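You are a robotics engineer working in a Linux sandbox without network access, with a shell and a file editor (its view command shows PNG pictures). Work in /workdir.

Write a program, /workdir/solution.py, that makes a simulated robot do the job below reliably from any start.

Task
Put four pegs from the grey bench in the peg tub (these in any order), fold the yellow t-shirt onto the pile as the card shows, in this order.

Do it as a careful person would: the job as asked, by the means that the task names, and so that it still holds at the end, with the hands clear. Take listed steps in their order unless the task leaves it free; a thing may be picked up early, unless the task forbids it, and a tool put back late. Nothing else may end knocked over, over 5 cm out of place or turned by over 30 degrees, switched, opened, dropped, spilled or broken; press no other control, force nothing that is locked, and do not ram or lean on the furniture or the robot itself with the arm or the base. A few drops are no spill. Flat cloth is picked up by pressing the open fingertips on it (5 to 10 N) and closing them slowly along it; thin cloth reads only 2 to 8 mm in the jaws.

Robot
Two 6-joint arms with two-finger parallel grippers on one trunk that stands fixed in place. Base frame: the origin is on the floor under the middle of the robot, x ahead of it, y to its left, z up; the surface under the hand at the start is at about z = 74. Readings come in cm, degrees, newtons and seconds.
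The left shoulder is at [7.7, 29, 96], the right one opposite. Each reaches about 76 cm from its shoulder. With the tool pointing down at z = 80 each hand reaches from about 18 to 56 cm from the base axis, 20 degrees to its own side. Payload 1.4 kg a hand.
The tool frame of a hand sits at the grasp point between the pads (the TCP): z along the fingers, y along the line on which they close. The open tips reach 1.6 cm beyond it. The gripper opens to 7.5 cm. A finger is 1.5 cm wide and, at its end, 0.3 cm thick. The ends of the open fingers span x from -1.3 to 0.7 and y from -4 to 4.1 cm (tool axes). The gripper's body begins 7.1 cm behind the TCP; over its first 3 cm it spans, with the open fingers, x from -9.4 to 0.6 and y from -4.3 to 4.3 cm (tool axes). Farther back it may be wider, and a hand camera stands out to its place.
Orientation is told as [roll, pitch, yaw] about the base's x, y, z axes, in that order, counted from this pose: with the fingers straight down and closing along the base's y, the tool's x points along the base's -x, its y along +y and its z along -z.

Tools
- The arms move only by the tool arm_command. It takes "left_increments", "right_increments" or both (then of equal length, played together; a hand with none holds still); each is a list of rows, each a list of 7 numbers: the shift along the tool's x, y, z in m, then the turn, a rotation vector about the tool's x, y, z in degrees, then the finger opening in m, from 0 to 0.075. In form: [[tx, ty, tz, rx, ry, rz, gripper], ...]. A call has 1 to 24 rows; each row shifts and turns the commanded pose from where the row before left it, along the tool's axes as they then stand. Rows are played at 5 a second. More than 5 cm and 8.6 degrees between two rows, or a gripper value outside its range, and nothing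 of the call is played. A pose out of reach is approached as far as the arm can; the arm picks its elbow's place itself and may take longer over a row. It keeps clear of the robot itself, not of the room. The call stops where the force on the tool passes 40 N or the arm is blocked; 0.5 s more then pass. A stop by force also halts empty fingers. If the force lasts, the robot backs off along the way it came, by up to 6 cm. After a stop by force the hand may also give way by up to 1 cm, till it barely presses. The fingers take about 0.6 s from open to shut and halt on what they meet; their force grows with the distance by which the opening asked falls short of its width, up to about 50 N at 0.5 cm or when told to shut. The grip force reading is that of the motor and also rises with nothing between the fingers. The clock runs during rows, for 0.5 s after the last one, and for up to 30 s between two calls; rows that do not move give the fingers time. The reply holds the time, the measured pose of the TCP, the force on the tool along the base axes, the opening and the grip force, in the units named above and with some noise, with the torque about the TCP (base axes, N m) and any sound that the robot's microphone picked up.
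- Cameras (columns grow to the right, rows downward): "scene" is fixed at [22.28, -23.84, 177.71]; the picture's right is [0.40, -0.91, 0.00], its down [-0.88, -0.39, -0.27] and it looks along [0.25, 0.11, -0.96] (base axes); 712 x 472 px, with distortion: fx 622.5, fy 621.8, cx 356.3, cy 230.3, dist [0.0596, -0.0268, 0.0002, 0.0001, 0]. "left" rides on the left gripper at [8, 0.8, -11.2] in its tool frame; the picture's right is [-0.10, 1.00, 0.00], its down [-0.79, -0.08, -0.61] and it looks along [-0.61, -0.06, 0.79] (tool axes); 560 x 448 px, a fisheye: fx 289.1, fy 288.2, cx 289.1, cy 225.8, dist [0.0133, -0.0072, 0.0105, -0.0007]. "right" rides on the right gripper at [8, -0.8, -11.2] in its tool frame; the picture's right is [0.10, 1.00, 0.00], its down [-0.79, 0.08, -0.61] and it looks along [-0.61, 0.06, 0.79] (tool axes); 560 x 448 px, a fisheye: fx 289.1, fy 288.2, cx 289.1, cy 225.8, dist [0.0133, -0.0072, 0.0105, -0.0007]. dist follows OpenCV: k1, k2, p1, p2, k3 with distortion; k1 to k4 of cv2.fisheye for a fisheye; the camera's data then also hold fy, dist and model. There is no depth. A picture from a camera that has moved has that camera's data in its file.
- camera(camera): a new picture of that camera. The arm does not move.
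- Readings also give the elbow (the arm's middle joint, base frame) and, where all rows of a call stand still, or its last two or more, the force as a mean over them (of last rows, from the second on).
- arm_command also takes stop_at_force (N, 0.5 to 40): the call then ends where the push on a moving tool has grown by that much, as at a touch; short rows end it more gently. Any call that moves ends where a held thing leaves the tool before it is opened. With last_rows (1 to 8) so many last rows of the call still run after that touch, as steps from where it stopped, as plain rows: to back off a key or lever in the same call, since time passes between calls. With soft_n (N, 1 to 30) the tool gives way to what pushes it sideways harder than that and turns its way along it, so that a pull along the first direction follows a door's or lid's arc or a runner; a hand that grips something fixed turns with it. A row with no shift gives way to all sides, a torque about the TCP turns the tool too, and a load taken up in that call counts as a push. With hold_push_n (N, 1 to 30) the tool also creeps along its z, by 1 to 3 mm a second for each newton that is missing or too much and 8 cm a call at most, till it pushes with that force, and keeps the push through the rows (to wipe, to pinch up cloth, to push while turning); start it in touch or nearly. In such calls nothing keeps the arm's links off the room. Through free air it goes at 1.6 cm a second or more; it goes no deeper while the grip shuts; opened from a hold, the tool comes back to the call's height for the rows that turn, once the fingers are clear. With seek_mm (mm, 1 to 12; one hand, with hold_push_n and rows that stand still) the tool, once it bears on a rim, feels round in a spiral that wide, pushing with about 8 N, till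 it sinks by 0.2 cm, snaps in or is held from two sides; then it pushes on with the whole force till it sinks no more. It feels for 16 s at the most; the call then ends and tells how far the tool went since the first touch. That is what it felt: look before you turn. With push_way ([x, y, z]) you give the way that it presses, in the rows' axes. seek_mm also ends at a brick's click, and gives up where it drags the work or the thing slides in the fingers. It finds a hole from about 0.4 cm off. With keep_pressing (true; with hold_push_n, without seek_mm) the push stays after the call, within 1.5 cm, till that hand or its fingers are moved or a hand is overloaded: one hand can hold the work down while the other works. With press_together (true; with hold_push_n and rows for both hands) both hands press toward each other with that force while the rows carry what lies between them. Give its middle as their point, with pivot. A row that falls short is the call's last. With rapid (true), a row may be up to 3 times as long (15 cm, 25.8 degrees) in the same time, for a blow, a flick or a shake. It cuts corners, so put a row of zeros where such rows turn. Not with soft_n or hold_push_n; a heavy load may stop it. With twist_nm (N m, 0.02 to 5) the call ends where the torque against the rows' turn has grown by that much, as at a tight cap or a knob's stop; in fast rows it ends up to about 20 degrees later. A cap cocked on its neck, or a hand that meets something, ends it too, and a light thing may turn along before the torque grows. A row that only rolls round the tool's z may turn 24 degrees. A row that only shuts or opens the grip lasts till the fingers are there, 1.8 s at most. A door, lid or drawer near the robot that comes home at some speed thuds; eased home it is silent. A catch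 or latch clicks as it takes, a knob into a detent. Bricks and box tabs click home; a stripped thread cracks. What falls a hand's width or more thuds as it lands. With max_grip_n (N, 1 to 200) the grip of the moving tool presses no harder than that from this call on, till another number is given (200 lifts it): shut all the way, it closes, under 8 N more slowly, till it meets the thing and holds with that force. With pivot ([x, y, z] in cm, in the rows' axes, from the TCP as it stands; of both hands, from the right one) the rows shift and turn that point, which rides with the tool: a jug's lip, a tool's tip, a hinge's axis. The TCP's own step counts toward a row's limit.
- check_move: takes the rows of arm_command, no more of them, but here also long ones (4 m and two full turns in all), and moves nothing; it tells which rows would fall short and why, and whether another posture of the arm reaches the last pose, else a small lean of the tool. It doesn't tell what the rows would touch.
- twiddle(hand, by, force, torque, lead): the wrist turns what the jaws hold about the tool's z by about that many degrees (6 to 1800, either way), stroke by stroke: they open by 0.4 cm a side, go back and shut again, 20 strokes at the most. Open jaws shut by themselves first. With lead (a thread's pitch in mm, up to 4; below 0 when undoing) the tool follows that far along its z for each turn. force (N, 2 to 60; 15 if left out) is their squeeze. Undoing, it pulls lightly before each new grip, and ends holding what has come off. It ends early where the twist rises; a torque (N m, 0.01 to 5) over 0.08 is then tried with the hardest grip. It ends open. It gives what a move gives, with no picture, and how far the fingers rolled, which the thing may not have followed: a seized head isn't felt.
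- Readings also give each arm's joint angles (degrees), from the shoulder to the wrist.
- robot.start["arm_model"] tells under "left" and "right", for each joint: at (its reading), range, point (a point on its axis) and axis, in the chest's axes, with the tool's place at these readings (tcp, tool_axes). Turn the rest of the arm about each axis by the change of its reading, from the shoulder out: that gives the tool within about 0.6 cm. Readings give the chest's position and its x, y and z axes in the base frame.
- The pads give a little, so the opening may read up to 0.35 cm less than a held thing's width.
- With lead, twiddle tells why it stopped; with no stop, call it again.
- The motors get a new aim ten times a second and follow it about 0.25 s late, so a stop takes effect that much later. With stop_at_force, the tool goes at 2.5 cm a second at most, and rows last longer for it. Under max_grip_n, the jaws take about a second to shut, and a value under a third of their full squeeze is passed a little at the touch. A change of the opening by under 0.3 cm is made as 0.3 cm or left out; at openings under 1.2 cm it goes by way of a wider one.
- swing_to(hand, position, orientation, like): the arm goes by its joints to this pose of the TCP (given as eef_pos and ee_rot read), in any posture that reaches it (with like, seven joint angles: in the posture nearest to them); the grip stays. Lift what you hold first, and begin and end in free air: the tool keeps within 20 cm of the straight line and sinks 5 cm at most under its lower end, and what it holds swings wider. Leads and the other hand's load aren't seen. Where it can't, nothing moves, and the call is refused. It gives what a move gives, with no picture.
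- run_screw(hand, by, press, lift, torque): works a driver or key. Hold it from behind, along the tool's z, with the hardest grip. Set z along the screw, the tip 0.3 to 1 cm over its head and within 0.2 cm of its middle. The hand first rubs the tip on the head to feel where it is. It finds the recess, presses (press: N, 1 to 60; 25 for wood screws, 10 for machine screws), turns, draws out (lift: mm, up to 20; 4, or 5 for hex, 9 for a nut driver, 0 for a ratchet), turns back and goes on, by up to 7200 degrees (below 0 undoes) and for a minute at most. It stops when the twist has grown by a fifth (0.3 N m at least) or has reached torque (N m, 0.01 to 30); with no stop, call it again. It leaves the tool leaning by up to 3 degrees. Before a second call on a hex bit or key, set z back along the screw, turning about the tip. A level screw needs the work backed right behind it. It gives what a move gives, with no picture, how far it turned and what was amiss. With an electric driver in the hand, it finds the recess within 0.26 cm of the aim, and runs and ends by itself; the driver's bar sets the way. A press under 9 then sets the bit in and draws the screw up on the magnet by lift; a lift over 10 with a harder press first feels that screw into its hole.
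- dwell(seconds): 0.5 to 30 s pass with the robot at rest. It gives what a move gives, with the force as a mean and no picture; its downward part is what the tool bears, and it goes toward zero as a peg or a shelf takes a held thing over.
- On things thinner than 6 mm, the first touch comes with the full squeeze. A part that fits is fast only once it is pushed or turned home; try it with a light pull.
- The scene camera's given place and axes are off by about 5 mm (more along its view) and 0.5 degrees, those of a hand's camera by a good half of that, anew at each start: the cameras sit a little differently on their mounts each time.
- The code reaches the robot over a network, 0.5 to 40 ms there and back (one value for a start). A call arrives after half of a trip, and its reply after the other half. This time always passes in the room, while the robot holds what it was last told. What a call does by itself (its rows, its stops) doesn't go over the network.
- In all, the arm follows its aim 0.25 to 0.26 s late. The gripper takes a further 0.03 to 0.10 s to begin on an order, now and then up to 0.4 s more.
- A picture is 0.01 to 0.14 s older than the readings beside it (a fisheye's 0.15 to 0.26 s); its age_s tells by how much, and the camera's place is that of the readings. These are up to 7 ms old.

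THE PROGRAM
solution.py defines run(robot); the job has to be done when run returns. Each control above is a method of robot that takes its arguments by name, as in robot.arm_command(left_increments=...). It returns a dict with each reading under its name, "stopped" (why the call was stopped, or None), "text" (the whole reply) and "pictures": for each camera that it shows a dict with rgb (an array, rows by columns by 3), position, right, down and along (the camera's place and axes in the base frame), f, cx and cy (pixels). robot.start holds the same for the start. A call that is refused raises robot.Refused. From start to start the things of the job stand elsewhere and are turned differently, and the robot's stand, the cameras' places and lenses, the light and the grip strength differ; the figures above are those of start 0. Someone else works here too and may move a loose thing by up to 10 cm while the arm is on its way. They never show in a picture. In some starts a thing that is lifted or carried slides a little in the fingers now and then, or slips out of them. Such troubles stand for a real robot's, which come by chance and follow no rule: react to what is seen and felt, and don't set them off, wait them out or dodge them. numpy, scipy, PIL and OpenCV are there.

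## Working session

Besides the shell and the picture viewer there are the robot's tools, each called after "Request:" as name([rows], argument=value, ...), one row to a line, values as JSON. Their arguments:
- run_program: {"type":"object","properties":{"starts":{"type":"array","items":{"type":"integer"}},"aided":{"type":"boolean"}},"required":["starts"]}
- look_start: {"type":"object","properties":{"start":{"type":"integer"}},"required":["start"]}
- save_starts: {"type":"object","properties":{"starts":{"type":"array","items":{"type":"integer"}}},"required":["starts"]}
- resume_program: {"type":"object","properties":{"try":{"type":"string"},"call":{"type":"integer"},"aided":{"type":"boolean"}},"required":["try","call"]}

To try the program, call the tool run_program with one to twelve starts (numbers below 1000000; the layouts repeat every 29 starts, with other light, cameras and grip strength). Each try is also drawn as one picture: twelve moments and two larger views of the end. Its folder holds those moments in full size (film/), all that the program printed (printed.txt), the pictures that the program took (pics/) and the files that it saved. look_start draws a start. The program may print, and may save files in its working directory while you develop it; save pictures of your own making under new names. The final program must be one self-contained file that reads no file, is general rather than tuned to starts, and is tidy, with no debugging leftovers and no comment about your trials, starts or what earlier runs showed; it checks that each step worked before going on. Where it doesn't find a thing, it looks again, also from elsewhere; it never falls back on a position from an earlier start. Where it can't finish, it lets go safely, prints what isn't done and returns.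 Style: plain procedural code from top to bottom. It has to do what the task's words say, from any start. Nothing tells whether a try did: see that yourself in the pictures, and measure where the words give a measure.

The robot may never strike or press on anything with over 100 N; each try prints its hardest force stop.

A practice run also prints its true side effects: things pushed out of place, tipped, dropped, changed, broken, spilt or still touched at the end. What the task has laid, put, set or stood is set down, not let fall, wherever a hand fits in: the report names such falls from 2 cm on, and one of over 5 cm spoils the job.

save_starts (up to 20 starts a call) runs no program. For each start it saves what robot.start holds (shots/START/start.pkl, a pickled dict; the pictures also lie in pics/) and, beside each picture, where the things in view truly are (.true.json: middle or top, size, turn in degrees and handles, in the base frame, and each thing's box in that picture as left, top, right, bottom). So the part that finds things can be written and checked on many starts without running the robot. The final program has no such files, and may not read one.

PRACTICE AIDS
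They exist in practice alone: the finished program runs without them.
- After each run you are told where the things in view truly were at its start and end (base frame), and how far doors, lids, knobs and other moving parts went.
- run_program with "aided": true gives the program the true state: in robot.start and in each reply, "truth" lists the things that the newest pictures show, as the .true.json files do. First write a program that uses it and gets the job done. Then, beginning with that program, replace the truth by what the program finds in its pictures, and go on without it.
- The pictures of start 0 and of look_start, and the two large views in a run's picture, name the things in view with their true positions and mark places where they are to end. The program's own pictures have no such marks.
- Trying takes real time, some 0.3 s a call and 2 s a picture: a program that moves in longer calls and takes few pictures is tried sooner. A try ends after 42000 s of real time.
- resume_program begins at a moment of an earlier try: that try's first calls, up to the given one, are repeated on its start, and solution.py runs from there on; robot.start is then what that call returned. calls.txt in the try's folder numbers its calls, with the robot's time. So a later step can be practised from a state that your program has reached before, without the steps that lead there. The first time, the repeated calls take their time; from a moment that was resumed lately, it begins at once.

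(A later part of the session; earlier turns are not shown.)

```bash
cd /workdir && cat src/a_core.py src/b_sight.py
```

```text
"""Put four pegs in the tub, then fold the yellow t-shirt onto the pile as the card shows.

Lengths are in cm and angles in degrees, in the base frame. Arm postures are six joint angles.
"""
import itertools

import cv2
import numpy as np
from scipy import ndimage, optimize
from scipy.spatial.transform import Rotation

HANDS = ("left", "right")
OTHER = {"left": "right", "right": "left"}
BASE = {"left": np.array([6.0, 30.0, 96.0]), "right": np.array([6.0, -30.0, 96.0])}
PLATE = np.array([16.7, 44.0, 86.0])
JOINT_LOW = np.array([-140.0, -80.0, 18.0, -85.0, 8.0, -115.0])
JOINT_HIGH = np.array([140.0, 112.0, 170.0, 84.0, 172.0, 115.0])
TUCKED = np.array([0.0, 92.0, 76.0, 90.0, 0.0])
ALL_ROUND = np.arange(-180, 180, 5.0)
UP = np.array([0.0, 0.0, 1.0])
DOWN = np.diag([-1.0, 1.0, -1.0])
BENCH = 74.0
PEG_SEEN = BENCH + 1.0
TUB_HEIGHT = 4.5
TUB_RADIUS = 5.6
TUB_SEEN = BENCH + 3.6
PILE_SEEN = BENCH + 3.5
CARD_SLOPE = 2.7
PEGS = 4
PEG_OPENING = 3.6
LENGTH, BREADTH = 43.5, 30.6
PINCH = 3.5
PRESS = 0.65
HEM_SHIFT = 37.0
AT_HEM, AT_SLEEVE = 7.2, 8.8
DRAG_PRESS = 1.0
WIDE = 7.4
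FOLD_TRIES = 3

# What the hand hides in the picture of its own camera.
SHUT_FINGERS = np.array([[284, 184], [306, 184], [372, 285], [384, 322], [425, 332], [425, 448], [150, 448],
                         [150, 332], [200, 322], [214, 285]])
OPEN_FINGERS = np.array([[205, 170], [390, 165], [505, 305], [480, 448], [110, 448], [95, 315]])

# Top views of the bench are images on this grid: rows run toward the robot, columns to its right.
CELL = 0.25
GRID_X, GRID_Y = np.meshgrid(np.arange(100, -25, -CELL), np.arange(75, -100, -CELL), indexing="ij")
GRID = np.stack([GRID_X, GRID_Y], -1)

# Balls that cover the hand (tool frame) and the arm as they are, and as the robot keeps them off its other arm.
HAND_BALLS = np.array([[-1.5, 2.5, -3], [-1.5, -2.5, -3], [-7.5, 2.5, -9], [-7.5, -2.5, -9], [-1.5, 2.5, -9],
                       [-1.5, -2.5, -9], [8.3, 0, -11.6], [3.5, 0, -12], [-4.45, 0, -13]])
BALL_RADII = np.array([2.0] * 8 + [4.5] * 10)
ZONE_BALLS = np.array([[-1, 4.8, -1.2], [-1, -4.8, -1.2], [-9.6, 6.4, -8.9], [-9.6, -6.4, -8.9], [-0.6, 6.7, -10.4],
                       [-0.6, -6.7, -10.4], [-4.4, 3.6, -17.8], [-4.4, -3.6, -17.8], [8.9, 0, -13], [-8.4, 0, -19.8]])
ZONE_RADII = np.array([1.5, 1.5, 1.6, 1.6, 1.3, 1.3, 3.2, 3.2, 1.9, 4.6, 2.9, 5.7, 4.8, 4.8, 4.8, 9, 6, 5, 5])
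ON_ROBOT = 3

state = {}


class Trouble(Exception):
    """A step could not be planned or did not work."""


# ---------------------------------------------------------------- geometry

def vec(*values):
    return np.array(values, float)


def norm(v):
    return np.linalg.norm(v, axis=-1)


def unit(angle):
    return np.stack([np.cos(np.radians(angle)), np.sin(np.radians(angle))], -1)


def heading(v):
    return np.degrees(np.arctan2(v[..., 1], v[..., 0]))


def wrap(angle, period=360):
    return (angle + period / 2) % period - period / 2


def short_of(room, margin):
    return np.clip(margin - room, 0, None)


def at(xy, z):
    """Points with these ground positions and heights."""
    xy, z = np.broadcast_arrays(np.asarray(xy, float), np.asarray(z, float)[..., None])
    return np.concatenate([xy, z[..., :1]], -1)


def turned(rotvec):
    rotvec = np.asarray(rotvec, float)
    return Rotation.from_rotvec(rotvec.reshape(-1, 3), degrees=True).as_matrix().reshape(rotvec.shape + (3,))


def placed(shape, origin, angle):
    """A flat shape, its first axis turned to this angle and its origin put there; one for each origin."""
    origin, angle = np.asarray(origin)[..., None, :], np.asarray(angle)[..., None]
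    return origin + shape[:, :1] * unit(angle) + shape[:, 1:] * unit(angle + 90)


def cell(xy):
    row = np.clip(np.rint((GRID_X[0, 0] - xy[..., 0]) / CELL), 0, GRID_X.shape[0] - 1)
    column = np.clip(np.rint((GRID_Y[0, 0] - xy[..., 1]) / CELL), 0, GRID_X.shape[1] - 1)
    return np.nan_to_num(row).astype(int), np.nan_to_num(column).astype(int)


def depth(mask):
    """For each cell, how far it lies inside the mask; below zero outside of it."""
    inside = cv2.distanceTransform(mask.astype(np.uint8), cv2.DIST_L2, 5)
    outside = cv2.distanceTransform((~mask).astype(np.uint8), cv2.DIST_L2, 5)
    return np.clip(np.where(mask, inside - 0.5, 0.5 - outside) * CELL, -200, 200)


def opened(mask, radius):
    return depth(depth(mask) > radius) > -radius


def closed(mask, radius):
    return depth(depth(mask) > -radius) > radius


def patches(mask, least):
    """The connected parts of a mask with at least this area, the largest first."""
    count, labels, stats, _ = cv2.connectedComponentsWithStats(mask.astype(np.uint8))
    order = sorted(range(1, count), key=lambda k: -stats[k, 4])
    return [labels == k for k in order if stats[k, 4] * CELL ** 2 >= least]


# ---------------------------------------------------------------- the arms

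def tool(yaw, tilt=0.0, toward=None):
    """Tool axes: fingers down, turned by yaw, then tilted so that they point toward that heading."""
    yaw, tilt, toward = np.broadcast_arrays(yaw, tilt, yaw if toward is None else toward)
    return turned(at(unit(toward - 90.0), 0) * tilt[..., None]) @ turned(UP * yaw[..., None]) @ DOWN


def bearing(hand, xy):
    return heading(np.asarray(xy)[..., :2] - BASE[hand][:2])


def chain(hand, joints):
    """TCP, tool axes and the places of shoulder, elbow, wrist and last joint."""
    base, shoulder, elbow, pitch, swing, roll = np.moveaxis(np.radians(joints), -1, 0)[..., None]
    out = np.concatenate([np.cos(base), np.sin(base), 0 * base], -1)
    side = np.cross(UP, out)
    upper, fore, link = (out * np.sin(t) + UP * np.cos(t)
                         for t in (shoulder, shoulder + elbow - 0.2402, shoulder + elbow + pitch))
    places = [BASE[hand] + 2 * out]
    for length, way in ((26.4, upper), (25.22, fore), (7.41, link)):
        places.append(places[-1] + length * way)
    z = link * np.sin(swing) + side * np.cos(swing)
    x = np.cross(side, link)
    x = x * np.cos(roll) + np.cross(z, x) * np.sin(roll)
    return places[-1] + 16.6 * z + 4.45 * x, np.stack([x, np.cross(z, x), z], -1), places


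def pose_of(hand, joints):
    return chain(hand, joints)[:2]


def solve(hand, tcp, axes, limited=True):
    """The joints that give this pose; NaN where there are none."""
    x, z = axes[..., 0], axes[..., 2]
    last = tcp - 16.6 * z - 4.45 * x - BASE[hand]
    base = heading(last)
    out, side = at(unit(base), 0), at(unit(base + 90), 0)
    pitch = np.arctan2((z * out).sum(-1), z[..., 2]) % (2 * np.pi)
    far = (last * out).sum(-1) - 2 - 7.41 * np.sin(pitch)
    high = last[..., 2] - 7.41 * np.cos(pitch)
    bend = np.arccos(np.clip((far ** 2 + high ** 2 - 26.4 ** 2 - 25.22 ** 2) / (2 * 26.4 * 25.22), -1, 1))
    shoulder = np.arctan2(far, high) - np.arctan2(25.22 * np.sin(bend), 26.4 + 25.22 * np.cos(bend))
    unrolled = np.cross(side, out * np.sin(pitch)[..., None] + UP * np.cos(pitch)[..., None])
    roll = np.arctan2((x * np.cross(z, unrolled)).sum(-1), (x * unrolled).sum(-1))
    swing = np.arccos(np.clip((z * side).sum(-1), -1, 1))
    joints = np.degrees(np.stack([np.radians(base), shoulder, bend + 0.2402, pitch - shoulder - bend - 0.2402,
                                  swing, roll], -1))
    if limited:
        motors = joints - state["offsets"][hand]
        beyond = (np.minimum(motors, joints) < JOINT_LOW) | (np.maximum(motors, joints) > JOINT_HIGH)
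        joints[beyond.any(-1) | (bend < 0.2) | (motors[..., 2] - motors[..., 1] > 175)] = np.nan
    return joints


def balls(hand, joints, cover=HAND_BALLS):
    """Middles of the balls that cover a hand and its arm."""
    tcp, axes, (shoulder, elbow, wrist, last) = chain(hand, joints)
    arm = [last, wrist] + [wrist + (elbow - wrist) * k for k in (0.25, 0.5, 0.75, 1)]
    arm += [elbow + (shoulder - elbow) * k for k in (0.33, 0.67, 1)]
    return np.concatenate([tcp[..., None, :] + cover @ np.swapaxes(axes, -1, -2), np.stack(arm, -2)], -2)


def on_plate(points):
    """Whether these places are over the robot's own top plate."""
    return (points[..., 0] < PLATE[0]) & (abs(points[..., 1]) < PLATE[1])


def set_heights(heights):
    """Keep a map of how high things stand, widened for each size of ball."""
    heights = np.where(on_plate(GRID), np.maximum(heights, PLATE[2] + 1.5), heights)
    state["heights"] = {}
    for radius in set(BALL_RADII):
        disc = cv2.getStructuringElement(cv2.MORPH_ELLIPSE, (2 * int(radius / CELL) + 1,) * 2)
        state["heights"][radius] = cv2.dilate(heights.astype(np.float32), disc)


def headroom(hand, joints):
    """How far the hand and arm, but for the fingertips, stay above everything; below zero if out of reach."""
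    middles = balls(hand, joints)
    room = [middles[..., k, 2] - radius - state["heights"][radius][cell(middles[..., k, :])]
            for k, radius in enumerate(BALL_RADII[:-ON_ROBOT])]
    as_read = balls(hand, joints - state["offsets"][hand], ZONE_BALLS)[..., :-ON_ROBOT, :]
    as_read[..., 1] = abs(as_read[..., 1])
    off_plate = (norm(np.maximum(as_read - PLATE, 0)) - ZONE_RADII[:-ON_ROBOT]).min(-1)
    return np.nan_to_num(np.minimum(np.min(room, 0), 4 * (off_plate - 0.7)), nan=-99)


def leeway(hand, joints, other=None):
    """How far the whole hand and arm stay off everything, the other arm included."""
    other = aim_joints(OTHER[hand]) if other is None else other
    tcp = pose_of(hand, joints)[0]
    tips = tcp[..., 2] - 2.6 - state["heights"][4.5][cell(tcp)]
    apart = gap({hand: joints, OTHER[hand]: other}) - 2.5
    return np.nan_to_num(np.min([headroom(hand, joints), tips, apart], 0), nan=-99)


def gap(joints):
    """How far the two arms stay apart, both truly and by their motors' readings."""
    gaps = []
    for read in (0, 1):
        left, right = (balls(hand, joints[hand] - read * state["offsets"][hand], ZONE_BALLS) for hand in HANDS)
        apart = norm(left[..., :, None, :] - right[..., None, :, :]) - ZONE_RADII - ZONE_RADII[:, None]
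        gaps.append(apart.min((-1, -2)) + 2 * (1 - read))
    return np.nan_to_num(np.minimum(*gaps), nan=-99)


def postures(hand, tcp, yaw, margin=0.3):
    """For each point, joints that put the TCP there, as upright and as near to this yaw as they can; else NaN."""
    tilts = np.r_[np.arange(0, 50, 3.0), np.arange(50, 111, 6.0), -8, -16, -24, 10, 20, 30, 40, 50]
    inward = np.arange(len(tilts)) >= len(tilts) - 5
    facing = bearing(hand, tcp)[..., None]
    roll = np.clip(wrap(np.asarray(yaw)[..., None] - facing), -105, 105)
    joints = solve(hand, tcp[..., None, :], tool(facing + roll, tilts, np.where(inward, 180, facing)))
    cost = np.where(headroom(hand, joints) > margin, abs(tilts) + 2 * short_of(joints[..., 2], 30), np.inf)
    best = np.take_along_axis(joints, cost.argmin(-1)[..., None, None], -2)[..., 0, :]
    return np.where(np.isfinite(cost.min(-1))[..., None], best, np.nan)


def tip_drop(axes, opening):
    """How far the lowest fingertip is under the TCP."""
    x, y, z = np.moveaxis(axes[..., 2, :], -1, 0)
    return np.maximum(0.8 * x, -0.7 * x) + abs(y) * (opening / 2 + 0.2) - 1.6 * z


def choices(*options):
    """Every combination of these options, as one flat array for each."""
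    return [grid.ravel().astype(float) for grid in np.meshgrid(*options)]


def read_pose(hand):
    reply = state["reply"]
    axes = Rotation.from_euler("xyz", reply[hand + "_ee_rot"], degrees=True).as_matrix() @ DOWN
    return vec(*reply[hand + "_eef_pos"]), axes


def read_joints(hand):
    """Where the joints truly are."""
    return solve(hand, *read_pose(hand), limited=False) + state["offsets"][hand]


def aim_joints(hand):
    """Where the joints were last told to be."""
    return solve(hand, *state["aim"][hand], limited=False) + state["offsets"][hand]


def aim_point(hand):
    return pose_of(hand, aim_joints(hand))[0]


def lag(hand):
    """How far the TCP stays off its aim."""
    return pose_of(hand, read_joints(hand))[0] - aim_point(hand)


def width(hand):
    return state["reply"][hand + "_width"]


def holds(hand):
    return width(hand) > 0.05 and state["opening"][hand] == 0


# ---------------------------------------------------------------- moving

def between(ways, shares):
    """Postures at these places along a list of postures, counted in steps of the list."""
    return np.stack([np.interp(shares, np.arange(len(ways)), joint) for joint in np.transpose(ways)], -1)


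def paced(ways, step):
    """Rows of postures for each hand that follow its way at an even speed, the hands in step."""
    count = len(next(iter(ways.values()))) - 1
    shares = np.linspace(0, count, 30 * count + 1)
    effort = np.full(len(shares) - 1, 1e-6)
    for hand, way in ways.items():
        tcp, axes = pose_of(hand, between(way, shares))
        turn = Rotation.from_matrix(np.swapaxes(axes[:-1], 1, 2) @ axes[1:]).magnitude()
        effort = np.max([effort, norm(np.diff(tcp, axis=0)) / step, np.degrees(turn) / 7.9], 0)
    total = np.concatenate([[0], np.cumsum(effort)])
    shares = np.interp(np.linspace(0, total[-1], int(np.ceil(total[-1])) + 1)[1:], total, shares)
    return {hand: between(way, shares) for hand, way in ways.items()}


def move(*legs, step=4.6, opening=None, rest=0, **options):
    """Play legs of {hand: postures to pass}, with the fingers going to this opening, then rest some rows."""
    ways = {hand: [aim_joints(hand)] for hand in legs[0]}
    for leg in legs:
        for hand, rows in paced({h: [ways[h][-1], *leg[h]] for h in leg}, step).items():
            ways[hand] += list(rows)
    ways = {hand: np.array(way[1:] + way[-1:] * rest) for hand, way in ways.items()}
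    if opening is not None:
        state["opening"].update(dict.fromkeys(ways, opening))
    while len(next(iter(ways.values()))):
        rows = {hand + "_increments": rows_through(hand, way[:24]) for hand, way in ways.items()}
        ways = {hand: way[24:] for hand, way in ways.items()}
        reply = state["reply"] = state["robot"].arm_command(**rows, **options)
        if reply["stopped"] or "out of reach" in reply["text"]:
            log("STOP", reply["stopped"], [l for l in reply["text"].split("\n") if "reach" in l], *map(aim_joints, ways))  #dev
            state["adrift"] |= set(ways)
            if reply["stopped"] or max(norm(lag(hand)) for hand in ways) > 3.5:
                state["aim"].update({hand: read_pose(hand) for hand in ways})
                raise Trouble(reply["stopped"] or "a move fell short")


def rows_through(hand, way):
    """The rows that take a hand from its aim through these postures, the last of which becomes its aim."""
    rows = []
    for goal in zip(*pose_of(hand, way - state["offsets"][hand])):
        (tcp, axes), state["aim"][hand] = state["aim"][hand], goal
        turn = Rotation.from_matrix(axes.T @ goal[1]).as_rotvec(degrees=True)
        rows.append(np.r_[(goal[0] - tcp) @ axes / 100, turn, state["opening"][hand] / 100].tolist())
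    return rows


def anchor(hand):
    """Tell a hand its aim outright, as rows that fall short leave the robot with another aim than the program's."""
< truncated lines 354-397 >
...   break
    if best[0] < min(0, gap({hand: start, OTHER[hand]: other}) - 2.5) - 0.5:
        return None
    legs = []
    for leg in best[1:]:
        if abs(leg[-1] - start).max() > 0.01 or len(leg) > 1:
            legs.append({hand: leg})
        start = leg[-1]
    return legs or [{hand: [goal]}]


def parked(hand):
    return np.r_[60 if hand == "left" else -75, TUCKED]


def travel(goals, opening=None, rest=0):
    """Take the hands to these postures one after the other, by way of their parking places if need be."""
    for hand in sorted(state["adrift"]):
        anchor(hand)
    aside = [[]] + [[(hand, parked(hand)) for hand in hands] for count in (1, 2)
                    for hands in itertools.permutations(HANDS, count) if not any(map(holds, hands))]
    for first, then in itertools.product(aside, itertools.permutations(goals.items())):
        places, trips = {hand: aim_joints(hand) for hand in HANDS}, []
        for hand, goal in first + list(then):
            trips.append(route(hand, places[hand], goal, places[OTHER[hand]]))
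            places[hand] = goal
            if trips[-1] is None:
                break
        else:
            for legs in trips:
                move(*legs, opening=opening if list(legs[0])[0] in goals else None, rest=rest)
            return
    raise Trouble("there is no clear way for the hands")


def rise(hands, height, opening=None):
    """Lift these hands straight up, as far as they can go."""
    goals = {}
    for hand in hands:
        lifts = (raised(hand, aim_joints(hand), height * share) for share in (1, 0.6, 0.3))
        goals[hand] = [next((lift for lift in lifts if lift is not None), aim_joints(hand))]
    move(goals, opening=opening)


def park(hand):
    """Take a hand out of the way, to its own side."""
    if abs(parked(hand) - aim_joints(hand)).max() > 8:
        travel({hand: parked(hand)})


def wake(robot):
    state.clear()
    state.update(robot=robot, reply=robot.start, offsets={}, skew={}, tint={}, mount={}, adrift=set())
    state["misses"] = dict.fromkeys(HANDS, 0)
    for hand in HANDS:
        state["offsets"][hand], state["skew"][hand], state["tint"][hand] = np.zeros(6), np.zeros(3), np.zeros(3)
        tcp, axes = read_pose(hand)
        picture = robot.start["pictures"][hand]
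        state["mount"][hand] = (picture["position"] - tcp) @ axes, axes.T @ frame_of(picture)
    state["aim"] = {hand: read_pose(hand) for hand in HANDS}
    state["opening"] = {hand: min(width(hand), 7.5) for hand in HANDS}
    far = np.min([norm(GRID - BASE[hand][:2]) for hand in HANDS], 0)
    set_heights(np.clip(BENCH + CARD_SLOPE * np.maximum(far - 54, GRID_X - 58), BENCH + 7, BENCH + 27))


# ---------------------------------------------------------------- seeing

def frame_of(picture):
    return np.stack([picture["right"], picture["down"], picture["along"]], 1)


def snapshot(hand):
    """A picture from a hand once it has come to rest, with the motor angles at which it was taken."""
    for _ in range(8):
        before = read_pose(hand)[0]
        state["reply"] = state["robot"].dwell(seconds=0.5)
        if norm(read_pose(hand)[0] - before) < 0.08:
            break
    if norm(lag(hand)) > 1.8:
        log("lagging", hand, lag(hand), aim_joints(hand), read_joints(hand))  #dev
        state["adrift"].add(hand)
    reply = state["robot"].camera(camera=hand)
    state["truth"] = reply.get("truth")  #dev
    picture = reply["pictures"][hand]
    place, frame = state["mount"][hand]
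    axes = frame_of(picture) @ frame.T
    motors = solve(hand, picture["position"] - axes @ place, axes, limited=False)
    hidden = SHUT_FINGERS if width(hand) < 1.2 else OPEN_FINGERS
    view = dict(picture, hand=hand, motors=motors, hidden=hidden, other=read_joints(OTHER[hand]))
    state.setdefault("views", []).append(dict(view, rgb=None, truth=state["truth"], ncall=CALLS[0]))  #dev
    return view


def lens(view):
    """Where the camera truly was, and its axes."""
    hand = view["hand"]
    tcp, axes = pose_of(hand, view["motors"] + state["offsets"][hand])
    place, frame = state["mount"][hand]
    return tcp + axes @ place, axes @ frame @ turned(state["skew"][hand])


def pixels(view, points):
    place, frame = lens(view)
    local = (points - place) @ frame
    side = norm(local[..., :2]) + 1e-9
    angle = np.minimum(np.arctan2(side, local[..., 2]), 1.3)
    spread = angle * np.polyval([*view["dist"][::-1], 1], angle ** 2)
    return local[..., :2] * (spread / side)[..., None] * (view["f"], view["fy"]) + (view["cx"], view["cy"])


def clear_field(view):
    """The part of a picture that shows the room and not the robot."""
    clear = np.zeros(view["rgb"].shape[:2], np.uint8)
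    cv2.circle(clear, (int(view["cx"]), int(view["cy"])), int(view["f"] * 1.04), 1, -1)
    cv2.fillPoly(clear, [view["hidden"]], 0)
    middles = balls(OTHER[view["hand"]], view["other"])
    for pixel, size in zip(pixels(view, middles), (BALL_RADII + 3) / norm(middles - lens(view)[0])):
        cv2.circle(clear, tuple(pixel.astype(int).tolist()), int(min(size, 1) * view["f"]), 0, -1)
    return cv2.erode(clear, np.ones((5, 5)), borderValue=0)


def is_grey(colours):
    red, green, blue = np.moveaxis(colours, -1, 0)
    return (abs(red - blue) < 0.11) & (abs(red - green) < 0.075)


def top_view(view, z):
    """A picture laid on the grid at this height, and how well each cell is seen.

    The colours are logarithms, with the bench at zero. Highlights are stretched, as the camera clips them.
    """
    place = lens(view)[0]
    points = at(GRID, z)
    where = pixels(view, points).astype(np.float32)
    colours = cv2.remap(view["rgb"].astype(np.float32), where, None, cv2.INTER_LINEAR)
    colours = np.log(colours + 8 * np.maximum(colours - 244, 0) + 4)
    colours = cv2.GaussianBlur(colours, (0, 0), 0.6) - state["tint"][view["hand"]]
    over_plate = place + (points - place) * (place[2] - PLATE[2]) / (place[2] - z)
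    seen = (cv2.remap(clear_field(view), where, None, cv2.INTER_NEAREST) > 0) & ~on_plate(over_plate)
    distance = norm(points - place)
    quality = seen * (place[2] - z) / distance * (30 / np.maximum(distance, 30)) ** 2
    grey = colours[is_grey(colours) & (quality > 0.15), 1]
    return colours - (np.percentile(grey, 40) if len(grey) else np.log(130)), quality


def mosaic(views, z):
    """One top view made of the best parts of several pictures."""
    colours, quality = top_view(views[0], z)
    for view in views[1:]:
        more, better = top_view(view, z)
        colours = np.where((better > quality)[..., None], more, colours)
        quality = np.maximum(quality, better)
    return colours, quality


def coloured(colours, name):
    red, green, blue = np.moveaxis(colours, -1, 0)
    if name == "red":
        return (red - green > 0.7) & (red - blue > 0.7)
    if name == "yellow":
        return (green - blue > 0.5) & (red > green) & (red - green < 0.6)
    if name == "green":
        return (green - red > 0.25) & (green > blue - 0.05)
    if name == "wood":
        return (red - blue > 0.26) & (red - green < 0.5) & (red > -0.7)
    return is_grey(colours) & (abs(green) < 0.3)


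def outline(mask):
    contours = cv2.findContours(mask.astype(np.uint8), cv2.RETR_EXTERNAL, cv2.CHAIN_APPROX_NONE)[0]
    columns, rows = max(contours, key=len)[:, 0].T
    return GRID[rows, columns]


def covered(corners):
    """The cells inside the convex outline of these points."""
    rows, columns = cell(corners)
    hull = cv2.convexHull(np.stack([columns, rows], 1).astype(np.int32))
    return cv2.fillPoly(np.zeros(GRID_X.shape, np.uint8), [hull], 1) > 0


def box_of(mask):
    """Middle, heading of the long side, length and breadth of the smallest rectangle round a mask."""
    middle, sides, angle = cv2.minAreaRect(outline(mask).astype(np.float32))
    return vec(*middle), angle + 90 * (sides[1] > sides[0]), max(sides) + CELL, min(sides) + CELL


def rim_of(mask, near=0.5, far=2.0):
    """The cells just round a mask."""
    return depth(mask).clip(-far, -near) == depth(mask)


def whole(mask, quality):
    return quality[rim_of(mask, 0, 0.6)].min() > 0.05


def find_tub(view):
    """The middle of the red tub, if this picture shows all of it."""
    colours, quality = top_view(view, TUB_SEEN)
    for patch in patches(closed(coloured(colours, "red") & (quality > 0), 3), 55)[:1]:
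        inside = depth(covered(outline(patch)))
        if 4.3 < inside.max() < 7 and whole(patch, quality):
            return GRID[inside > inside.max() - 0.3].mean(0)


def find_sail(view, z=PILE_SEEN):
    """The top shirt of the pile and the middle of the white sail printed on it, if this picture shows the sail."""
    colours, quality = top_view(view, z)
    for patch in patches(coloured(colours, "green") & (quality > 0), 120):
        top = opened(ndimage.binary_fill_holes(closed(patch, 2.5)), 1)
        sail = (depth(top) > 0.5) & (colours[..., 0] > 0.1) & (abs(colours[..., 0] - colours[..., 2]) < 0.2)
        if top.sum() * CELL ** 2 < 600 and 18 < sail.sum() * CELL ** 2 < 65 and whole(closed(sail, 1), quality):
            return top, GRID[sail].mean(0)


def slab_of(points):
    """Middle and heading of a patch, and how far its length and breadth are off a peg's."""
    spreads, ways = np.linalg.eigh(np.cov(points.T))
    return points.mean(0), heading(ways[:, 1]), abs(np.sqrt(12 * spreads) - (2.0, 7.9))


def find_pegs(view, pairs=False):
    """Middle and heading of each peg that lies on the bench in this picture: by itself, or else against another."""
    colours, quality = top_view(view, PEG_SEEN)
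    pegs = []
    cloth = depth(state["shirt"] if pairs else opened(coloured(colours, "yellow"), 1.2)) > -0.5
    for patch in patches(closed(coloured(colours, "wood") & ~cloth & (quality > 0), 0.4), 26 if pairs else 6):
        if patch.sum() * CELL ** 2 > (55 if pairs else 26) or not whole(patch, quality):
            continue
        points = GRID[patch]
        slabs = [slab_of(points)]
        if pairs:
            along = points @ unit(np.arange(0, 180, 10)).T
            halves = [half for share in (44, 50, 56) for half in (along > np.percentile(along, share, axis=0)).T]
            slabs = min(([slab_of(points[half]), slab_of(points[~half])] for half in halves),
                        key=lambda pair: norm(np.r_[pair[0][2], pair[1][2]]))
        bare = (is_grey(colours) | cloth & (not pairs))[rim_of(patch)].mean()
        if bare > (0.75 if pairs else 0.55) and all((off < (1.3, 1.6)).all() for _, _, off in slabs):
            pegs += [(middle, angle) for middle, angle, _ in slabs]
    return pegs


def viewpoint(hand, target, height, roll=0.0, least_tilt=0.0):
    """A posture with the TCP at this height whose camera has the target in its clear field."""
    facing = bearing(hand, target)
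    axes = tool(facing + roll, np.arange(least_tilt, 71, 5.0), facing)
    sight, place = axes @ vec(-0.2, 0, 0.98), axes @ state["mount"][hand][0]
    joints = solve(hand, at(target, BENCH) - sight * (BENCH - height - place[:, 2:]) / sight[:, 2:] - place, axes)
    joints = joints[leeway(hand, joints) > 2]
    return joints[0] if len(joints) else None


def look_from(hand, joints):
    travel({hand: joints}, opening=0, rest=2)
    return snapshot(hand)


# ---------------------------------------------------------------- getting to know the bench and the arms

def learn_tint(views):
    """Take the bench round the tub and the shirt for grey."""
    found = []
    for view in views:
        colours, quality = top_view(view, BENCH)
        for patch in patches((coloured(colours, "red") | coloured(colours, "yellow")) & (quality > 0.12), 50):
            found.append(np.median(colours[rim_of(patch, 2, 8) & (quality > 0)], 0))
    found = [tint - tint[1] for tint in found if abs(tint - tint[1]).max() < 0.27]
    if found:
        state["tint"][views[0]["hand"]] += np.median(found, 0)
    return bool(found)


def sight_lines(views):
    """Match the pegs, the tub and the sail between pictures: their places, and each picture's rays to them."""
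    sightings = []
    for view in views:
        tub, sail = find_tub(view), find_sail(view)
        points = [at(middle, PEG_SEEN) for middle, _ in find_pegs(view)]
        points += [] if tub is None else [at(tub, TUB_SEEN)]
        sightings.append((view, np.reshape(points, (-1, 3)), None if sail is None else at(sail[1], PILE_SEEN)))
    sails = [sail for _, _, sail in sightings if sail is not None]
    counts = np.array([len(points) for _, points, _ in sightings])
    if (counts > 1).sum() < 4 or not sails:
        raise Trouble("the pegs, the tub and the pile were not seen well enough")
    marks = sightings[np.where(counts > 5, 0, counts).argmax()][1]
    lines = []
    for view, points, sail in sightings:
        matches = [] if sail is None else [(sail, len(marks))]
        if len(points) > 1:
            shifts = (marks[:, None] - points).reshape(-1, 3) * (1, 1, 0)
            misses = norm((marks[:, None] - points - shifts[:, None, None]) * (1, 1, 9))
            misses = misses[(misses.min(1).clip(0, 3).sum(1) + 0.1 * norm(shifts)).argmin()]
            matches += [(point, miss.argmin()) for point, miss in zip(points, misses.T) if miss.min() < 2.5]
        if matches:
            place, frame = lens(view)
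            lines.append((view, (np.array([m[0] for m in matches]) - place) @ frame, [m[1] for m in matches]))
    return np.vstack([marks, np.median(sails, 0)]), lines


def calibrate(views):
    """Find the errors of the joints and cameras that make all pictures agree; give the sail's place."""
    marks, lines = sight_lines(views)
    blur = np.where(marks[:, 2] == TUB_SEEN, 0.018, 0.008)
    usual = np.r_[0, TUCKED]

    def misfit(guess):
        for hand, errors in zip(HANDS, guess[:18].reshape(2, 9)):
            state["offsets"][hand], state["skew"][hand] = errors[:6].copy(), errors[6:].copy()
        places = guess[18:].reshape(-1, 3)
        misses = [guess[:18] / np.tile([2.5] * 6 + [0.5, 0.2, 0.2], 2),
                  (places - marks)[:, 2] / np.where(marks[:, 2] == PEG_SEEN, 0.02, 0.5)]
        misses += [(pose_of(hand, usual + state["offsets"][hand])[0] - pose_of(hand, usual)[0]) / 0.7 for hand in HANDS]
        for view, rays, which in lines:
            place, frame = lens(view)
            rays = rays @ frame.T
            miss = place + rays * (places[which, 2:] - place[2]) / rays[:, 2:] - places[which]
            miss = miss[:, :2] / (blur[which] * norm(rays) ** 2 / -rays[:, 2])[:, None]
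            misses.append((miss / (1 + norm(miss)[:, None] ** 2 / 6) ** 0.4).ravel())
        return np.concatenate(misses)

    fit = optimize.least_squares(misfit, np.r_[np.zeros(18), marks.ravel()], max_nfev=40)
    log("calibrated", len(lines), np.median(abs(misfit(fit.x))), fit.x[:18], fit.x[-3:])  #dev
    misfit(fit.x)
    return fit.x[-3:]
```

```bash
cd /workdir && sed -n 350,400p src/a_core.py; cat src/c_bench.py src/d_pegs.py
```

```text
def anchor(hand):
    """Tell a hand its aim outright, as rows that fall short leave the robot with another aim than the program's."""
    tcp, axes = state["aim"][hand]
    angles = Rotation.from_matrix(axes @ DOWN).as_euler("xyz", degrees=True)
    try:
        state["reply"] = state["robot"].swing_to(hand=hand, position=tcp.tolist(), orientation=angles.tolist(),
                                                 like=list(state["reply"][hand + "_joint angles"]))
        state["adrift"].discard(hand)
    except state["robot"].Refused:
        state["aim"][hand] = read_pose(hand)
    log("anchor", hand, hand in state["adrift"], lag(hand))  #dev


def grip(hands, opening, rest=0, **options):
    move({hand: [aim_joints(hand)] for hand in hands}, opening=opening, rest=rest, **options)


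def tilted(hand, tcp, axes):
    """The joints for these poses, with the tool tilted outward as far as it must be; NaN where that does not help."""
    tilts = turned(at(unit(bearing(hand, tcp) - 90), 0)[..., None, :] * np.arange(0, 60, 2.0)[:, None])
    options = solve(hand, tcp[..., None, :], tilts @ axes[..., None, :, :])
    first = np.isnan(options[..., 0]).argmin(-1)
    return np.take_along_axis(options, first[..., None, None], -2)[..., 0, :]


def raised(hand, joints, rise):
    """The posture that much straight above this one; None if there is none."""
    tcp, axes = pose_of(hand, joints)
    joints = tilted(hand, tcp + UP * rise, axes)
    return None if np.isnan(joints[0]) else joints


def route(hand, start, goal, other):
    """Legs of a way between two postures that is clear of the room and of the other arm; None if there is none."""
    ends = [pose_of(hand, joints)[0] for joints in (start, goal)]
    tucked = [np.r_[joints[0], TUCKED] for joints in (start, goal)]
    best = -np.inf, None
    for height, detour in itertools.product((0, 83, 88, 95), ([], tucked, tucked[:1], tucked[1:])):
        lifts = [raised(hand, joints, max(0, height - tcp[2])) for joints, tcp in zip((start, goal), ends)]
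        if any(lift is None for lift in lifts):
            continue
        room = leeway(hand, between([lifts[0], *detour, lifts[1]], np.linspace(0, len(detour) + 1, 60)), other).min()
        if room > best[0] + 0.3:
            best = room, [lifts[0]], detour + [lifts[1]], [goal]
        if best[0] > 1.5:
            break
    if best[0] < min(0, gap({hand: start, OTHER[hand]: other}) - 2.5) - 0.5:
        return None
    legs = []
def learn_bench(views):
    """Map where the bench is, and how high the card stands on it."""
    colours, quality = mosaic(views, BENCH)
    bare = (coloured(colours, "bench") | coloured(colours, "yellow")) & (quality > 0.02)
    bare = patches(closed(opened(closed(bare, 0.3), 1.5), 3), 1000)
    if not bare:
        raise Trouble("the bench was not made out")
    state["card"] = np.zeros(GRID_X.shape)
    printed = is_grey(colours) & (abs(colours[..., 1]) > 0.3) & (quality > 0.02) & (norm(GRID) > 45)
    shirts = closed(opened(coloured(colours, "yellow") | coloured(colours, "green"), 2.5), 3)
    for card in patches(closed(opened(closed(printed & (depth(shirts) < -1.5), 2.5), 3), 8), 300)[:1]:
        inward = heading(GRID[card].mean(0)) + np.arange(-25, 46)
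        front = np.percentile(GRID[card][::5] @ unit(inward).T, 0.5, axis=0) + np.arange(-1, 8, CELL)[:, None]
        feet = placed(np.stack(choices(0, np.arange(-90, 90)), 1), front[..., None] * unit(inward), inward)
        behind, before = (card[cell(feet + side * unit(inward)[:, None])].sum(-1) for side in (0.6, -0.6))
        row, column = np.unravel_index((behind - before).argmax(), front.shape)
        behind = GRID @ unit(inward[column]) - front[row, column]
        state["card"] = np.clip(CARD_SLOPE * behind, 0, 28) * (depth(card) > -2)
    state["bench"] = ndimage.binary_fill_holes(bare[0]) & (state["card"] == 0)


def find_pile(view):
    """Middle and collar's heading, length and breadth of the pile's top shirt, if this picture shows its full size."""
    found = find_sail(view, state["pile_top"])
    if found:
        middle, angle, length, breadth = box_of(found[0])
        log("pile", middle, angle, length, breadth)  #dev
        if 20 < length < 23.5 and 16.6 < breadth < 19.5:
            return np.r_[middle, wrap(angle + 180 * ((found[1] - middle) @ unit(angle) > 0)), length, breadth]


def map_things(clothes=1):
    """Bring the maps of heights, with or without the clothes, and of the bench's free places up to date."""
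    middle, (angle, length, breadth) = state["pile"][:2], state["pile"][2:]
    along, across = (abs((GRID - middle) @ unit(angle + turn)) for turn in (0, 90))
    pile = (along < length / 2 + 1) & (across < breadth / 2 + 1)
    tub = norm(GRID - state["tub"]) < TUB_RADIUS + 0.5
    set_heights(BENCH + np.max([state["card"], tub * TUB_HEIGHT, clothes * pile * (state["pile_top"] - BENCH),
                                clothes * state["shirt"] * state["heap"]], 0))
    state["free_of_tub"] = depth(state["bench"] & ~pile)
    state["free"] = depth(state["bench"] & ~pile & ~tub)
    state["obstacles"] = -depth(pile | (state["card"] > 0))


def sweep(hand, facings):
    """Pictures of the bench from a near and a far place in each of these directions."""
    park(OTHER[hand])
    stands = [solve(hand, at(BASE[hand][:2] + far * unit(facing), z), tool(facing, tilt))
              for facing in facings for far, z, tilt in ((25, 103, 6), (46, 101, 20))]
    return [look_from(hand, joints) for joints in stands if leeway(hand, joints) > 0]


def views_of(hand, target, stands):
    """Pictures of a place, taken one at a time from each (height, roll, tilt) that the hand can take."""
    park(OTHER[hand])
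    for stand in stands:
        joints = viewpoint(hand, target, *stand)
        if joints is not None:
            yield look_from(hand, joints)


def nearest_hand(xy):
    return min(HANDS, key=lambda hand: norm(xy - BASE[hand][:2]))


def seek(hand, find, place, what):
    """Look at a place, from elsewhere if need be, till this finder sees its thing."""
    for view in views_of(hand, place, ((96, 0, 0), (104, 0, 0), (98, 50, 0), (98, -50, 0), (112, 0, 20))):
        found = find(view)
        if found is not None:
            return found
    raise Trouble(f"{what} was not found")


def sails_in(views):
    return [found[1] for found in map(find_sail, views) if found]


def get_to_know():
    """Survey the bench, calibrate the arms, find the tub, the pile and the shirt; give the pictures taken."""
    views = []
    for hand, facings, more in (("right", (-50, -5, 40), (70,)), ("left", (5, -40), (45, -70))):
        seen = sweep(hand, facings)
        if not learn_tint(seen):
            seen += sweep(hand, more)
            if not learn_tint(seen):
                raise Trouble("the bench was not found")
        views += seen
    sails = sails_in(views)
    if not sails or min(sail[0] for sail in sails) < 25:
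        views += sweep("right", (-90,))
        sails = sails_in(views)
    pegs = [middle for view in views for middle, _ in find_pegs(view)]
    if not sails or not pegs:
        raise Trouble("the pile and the pegs were not both found")

    stands = ((100, 0, 0), (90, 70, 0), (100, 50, 15), (108, 0, 30), (100, -50, 15), (90, -70, 0), (88, 0, 20))
    close = []
    for hand in HANDS:
        close += views_of(hand, np.median(pegs, 0), stands)
        learn_tint([view for view in views + close if view["hand"] == hand])
    over_pile = list(views_of(nearest_hand(sails[0]), np.median(sails, 0), stands))
    sail = calibrate(views + close + over_pile)
    learn_bench(views)

    colours, quality = mosaic(views, BENCH + 2)
    near_bench = (depth(closed(state["bench"], 12)) > 0) & (state["card"] == 0) & (quality > 0.05)
    tub, shirt = (patches(coloured(colours, name) & near_bench, 50) for name in ("red", "yellow"))
    if not tub or not shirt:
        raise Trouble("the tub and the shirt were not both found")
    place = GRID[tub[0]].mean(0)
    state["bench"] |= (depth(tub[0]) > -4) & (state["card"] == 0)
    state.update(shirt=shirt[0], heap=6, pile_top=sail[2])
    piles = [pile for pile in map(find_pile, over_pile) if pile is not None]
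    state["pile"] = np.median(piles, 0) if piles else seek(nearest_hand(sail[:2]), find_pile, sail[:2], "the pile")
    state["tub"] = seek(nearest_hand(place), find_tub, place, "the tub")
    map_things()
    return views + close


# ---------------------------------------------------------------- the pegs and their tub

def drop_ways(hand, held, axes, yaw, count, shift=(0, 1.1), solver=tilted):
    """Postures over the tub and in it that lay the peg level, for grips with the TCP this far from under the peg."""
    facing = bearing(hand, state["tub"])
    spot = at(placed(vec(shift) * (1, (-1) ** count), state["tub"], facing)[0], BENCH + (1.7 if count else 0.8))
    spin = turned(UP * (facing - yaw)[..., None])
    tcp = spot + (spin @ held[..., None])[..., 0]
    return np.stack([solver(hand, tcp + height * UP, spin @ axes) for height in (5, 0)], -2)


def grip_places(pegs):
    """The three best places for the pads on the first of these pegs, clear of the others, and their costs."""
    (peg, angle), *others = pegs
    shift, aside = choices((0, 1.3, -1.3, 2.4, -2.4), (0, 0.7, -0.7))
    pads = placed(np.stack([shift, aside], 1), peg, angle)
    cost = 6 * abs(shift) + 15 * abs(aside)
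    tips = placed(np.stack(choices((-0.7, 0.7), (-2, 2)), 1), pads, angle)
    for other in others:
        spine = placed(np.stack(choices(np.linspace(-3.2, 3.2, 9), 0), 1), *other)
        cost += 40 * short_of(norm(tips[:, :, None] - spine).min((1, 2)), 1.6)
    best = np.argsort(cost)[:3]
    return pads[best], cost[best]


def plan_peg(hand, pegs, count):
    """The cost of the best grip on the first peg, postures over and at it, the opening, and the grip for drop_ways."""
    peg, angle = pegs[0]
    flip, twist, lean, side, which = choices((0, 180), (0, 15, -15, 30, -30, 45, -45), np.arange(-48, 49, 4),
                                             (0, 10, -10, 20, -20), range(3))
    pads, cost = (values[which.astype(int)] for values in grip_places(pegs))
    yaw = angle + flip + twist
    axes = turned(at(unit(yaw), 0) * side[:, None]) @ tool(yaw, lean)
    opening = PEG_OPENING + 0.05 * abs(twist)
    tcp = at(pads - axes[:, :2, 2], BENCH + 0.3 + tip_drop(axes, opening))
    held = tcp - at(peg + ((pads - peg) @ unit(angle + 90))[:, None] * unit(angle + 90), BENCH)
    ways = np.concatenate([np.stack([solve(hand, tcp + height * UP, axes) for height in (4, 0)], 1),
                           drop_ways(hand, held, axes, yaw, count, solver=solve)], 1)
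    on_cloth = np.max([depth(state["shirt"])[cell(pads + way * unit(yaw + 90))] for way in (-2, 2)], 0)
    cost += 0.6 * abs(twist) + 0.3 * abs(lean) + 1.2 * abs(side) + 10 * np.clip(on_cloth + 1, 0, 2)
    cost += 15 * short_of(headroom(hand, ways).min(1), 0.5) + 0.5 * short_of(ways[..., 2], 45).max(1)
    best = np.nan_to_num(cost, nan=np.inf).argmin()
    return np.nan_to_num(cost[best], nan=np.inf), ways[best, :2], opening[best], (held[best], axes[best], yaw[best])


def pegs_near(place):
    """A finder for the peg that lies at a place, followed by the others in view."""
    def find(view):
        pegs = sorted(find_pegs(view) + find_pegs(view, pairs=True), key=lambda peg: norm(peg[0] - place))
        return pegs if pegs and norm(pegs[0][0] - place) < 3 else None
    return find


def stow_peg(peg, count):
    """Take the peg that was seen here and lay it in the tub, which holds so many already."""
    hand = min(HANDS, key=lambda hand: plan_peg(hand, [peg], count)[0] - 20 * (hand == state.get("peg_hand")))
    state["peg_hand"] = hand
    pegs = seek(hand, pegs_near(peg[0]), peg[0], "a peg")
    cost, (over, down), opening, held = plan_peg(hand, pegs, count)
    log("peg", hand, *pegs[0], cost, [t["centre"] for t in true("peg") if norm(t["centre"][:2] - peg[0]) < 3])  #dev
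    if cost > 190:
        raise Trouble("a peg is out of reach")
    travel({hand: over}, opening=opening)
    move({hand: [down]}, step=2, rest=1)
    grip([hand], 0)
    if width(hand) < 1.0:
        grip([hand], opening)
        press({hand: shifted(hand, down, -1.1 * UP)}, 0.9)
        down = shifted(hand, aim_joints(hand), UP)
        move({hand: [down]})
        grip([hand], 0)
    log("took", width(hand), lag(hand))  #dev
    if not 1.0 < width(hand) < 3.6:
        raise Trouble("a peg was missed")
    move({hand: [over]})
    try:
        state["tub"] = seek(hand, find_tub, state["tub"], "the tub")
        log("tub", state["tub"], width(hand), [t["centre"] for t in true("peg tub")])  #dev
        map_things()
        above, inside = drop_ways(hand, *held, count)
        if width(hand) < 1.0 or np.isnan([above, inside]).any():
            raise Trouble("a peg could not be brought to the tub")
        travel({hand: above})
    except Trouble:
        if width(hand) > 1.0:
            travel({hand: over})
            move({hand: [down]}, step=2)
        raise
    for shift in ((0, -1.1), (-1.2, 0), (1.2, 0), (0, 2.2), None):
        move({hand: [inside]}, step=2, rest=2)
        log("drop", lag(hand))  #dev
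        if lag(hand)[2] < 1.2 or shift is None:
            break
        ways = drop_ways(hand, *held, count, shift)
        if not np.isnan(ways).any():
            move({hand: [above]}, {hand: ways[:1]})
            above, inside = ways
    grip([hand], width(hand) + 0.9, rest=1)
    move({hand: [above]}, step=3)


def loose_pegs(views, pairs):
    """The pegs that these pictures show on the bench, those seen most often first."""
    seen = [peg for view in views for peg in find_pegs(view, pairs) if state["free_of_tub"][cell(peg[0])] > -1]
    pegs = []
    while seen:
        groups = [[other for other in seen if norm(other[0] - peg[0]) < 2] for peg in seen]
        best = max(range(len(seen)), key=lambda k: len(groups[k]))
        if len(groups[best]) > 1:
            pegs.append(seen[best])
        seen = [peg for peg in seen if norm(peg[0] - seen[best][0]) >= 2]
    return pegs


def stow_pegs(views):
    """Put the pegs in the tub, and look again till none is left on the bench."""
    count = 0
    for again in range(6):
        pegs = loose_pegs(views, pairs=False)
        if count < PEGS and not pegs:
            pegs = loose_pegs(views, pairs=True)
        log("pegs", count, *[peg[0] for peg in pegs])  #dev
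        if count >= PEGS and not pegs:
            return
        count = min(count, max(PEGS - len(pegs), 0))
        for peg in pegs:
            try:
                stow_peg(peg, count)
                count += 1
            except Trouble as trouble:
                log("trouble", trouble)  #dev
                let_go()
        tub = state["tub"]
        views = sweep("left", (25, -10, -45)) + sweep("right", (50, 15, -20) if again % 2 else (35, 0))
        views += views_of(nearest_hand(tub), tub, ((100, 0, 0), (100, 60, 0)))
    raise Trouble("not all four pegs are in the tub")


def plan_slide(hand, goal):
    """Postures that hold the tub by its rim on its way to this place: on the bench, just off it, and over it."""
    round_by, flip, side, lean = choices(np.arange(0, 360, 15), (90, -90), (0, 10, 20), np.arange(-48, 49, 6))
    axes = turned(at(unit(round_by + 90), 0) * side[:, None]) @ tool(round_by + flip, lean)
    rim = at((TUB_RADIUS - 0.3) * unit(round_by), BENCH + TUB_HEIGHT - 1.2) - 0.5 * axes[..., 2]
    tcp = at(np.linspace(state["tub"], goal, 5), 0) + rim[:, None]
    ways = np.stack([solve(hand, tcp + height * UP, axes[:, None]) for height in (0, 0.7, 5)], 1)
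    able = ~np.isnan(ways).any((1, 2, 3))
    cost = (0.5 * abs(lean) + abs(side - 6) + np.clip(40 - ways[..., 2], 0, None).max((1, 2)))[able]
    cost[headroom(hand, ways[able]).min((1, 2)) < 0.3] = np.inf
    return ways[able][cost.argmin()] if np.isfinite(cost).any() else None


def slide_tub(goals, costs):
    """Take the tub by its rim to the cheapest of these places that it can go to."""
    room = np.minimum(state["free_of_tub"], -depth(state["shirt"]))[cell(np.linspace(state["tub"], goals, 12, axis=1))]
    clear = room.min(1) > min(room[0, 0], TUB_RADIUS + 1) - 1
    options = [(costs[k] + 0.1 * far, hand, goals[k]) for k in np.flatnonzero(clear) for hand in HANDS
               for far in [max(norm(place - BASE[hand][:2]) for place in (goals[k], state["tub"]))] if far < 71]
    for _, hand, goal in sorted(options, key=lambda option: option[0])[:40]:
        if plan_slide(hand, goal) is not None:
            state["tub"] = seek(hand, find_tub, state["tub"], "the tub")
            ways = plan_slide(hand, goal)
            if ways is not None:
                break
    else:
        raise Trouble("the tub has no free way")
    down, carried, over = ways
    travel({hand: over[0]}, opening=3.2)
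    move({hand: down[:1]}, step=2, rest=1)
    grip([hand], 0, rest=2, max_grip_n=20)
    log("rim", hand, width(hand), state["tub"], goal, down[0])  #dev
    try:
        move({hand: carried[:1]}, {hand: carried[1:]}, {hand: [(down[-1] + carried[-1]) / 2]}, step=2.5, rest=1)
    finally:
        grip([hand], 2, rest=1, max_grip_n=200)
        state["tub"] = state["tub"] + (aim_point(hand) - pose_of(hand, down[0])[0])[:2]
        rise([hand], 6)
        map_things()
        state["tub"] = seek(hand, find_tub, state["tub"], "the tub")
        map_things()


def clear_tub_from(area):
    """Set the tub aside, away from the pile, if it stands near this area."""
    away = -depth(area)
    far = np.min([norm(GRID - BASE[hand][:2]) for hand in HANDS], 0)
    cost = 0.1 * norm(GRID - state["home"]) - 0.15 * norm(GRID - state["pile"][:2]) - np.minimum(away, 20)
    cost += 0.6 * short_of(-far, -60) + 2 * short_of(-far, -67) + short_of(far, 28)
    goals = GRID[::4, ::4][state["free_of_tub"][::4, ::4] > TUB_RADIUS + 1.5]
    for _ in range(2):
        better = goals[cost[cell(goals)] < cost[cell(state["tub"])] - 3]
        if away[cell(state["tub"])] > TUB_RADIUS + 7 or not len(better):
            return
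        try:
            slide_tub(better, cost[cell(better)])
        except Trouble as trouble:
            log("trouble", trouble)  #dev
            return


def put_tub_back():
    goals = np.vstack([state["home"], GRID[::8, ::8][state["free_of_tub"][::8, ::8] > TUB_RADIUS + 1]])
    for attempt in range(5):
        state["tub"] = seek(nearest_hand(state["tub"]), find_tub, state["tub"], "the tub")
        off = norm(state["tub"] - state["home"])
        if off < 2.5 + 0.5 * attempt:
            return
        better = goals[norm(goals - state["home"]) < off - 1]
        slide_tub(better, norm(better - state["home"]))
    raise Trouble("the tub is not back in its place")
```

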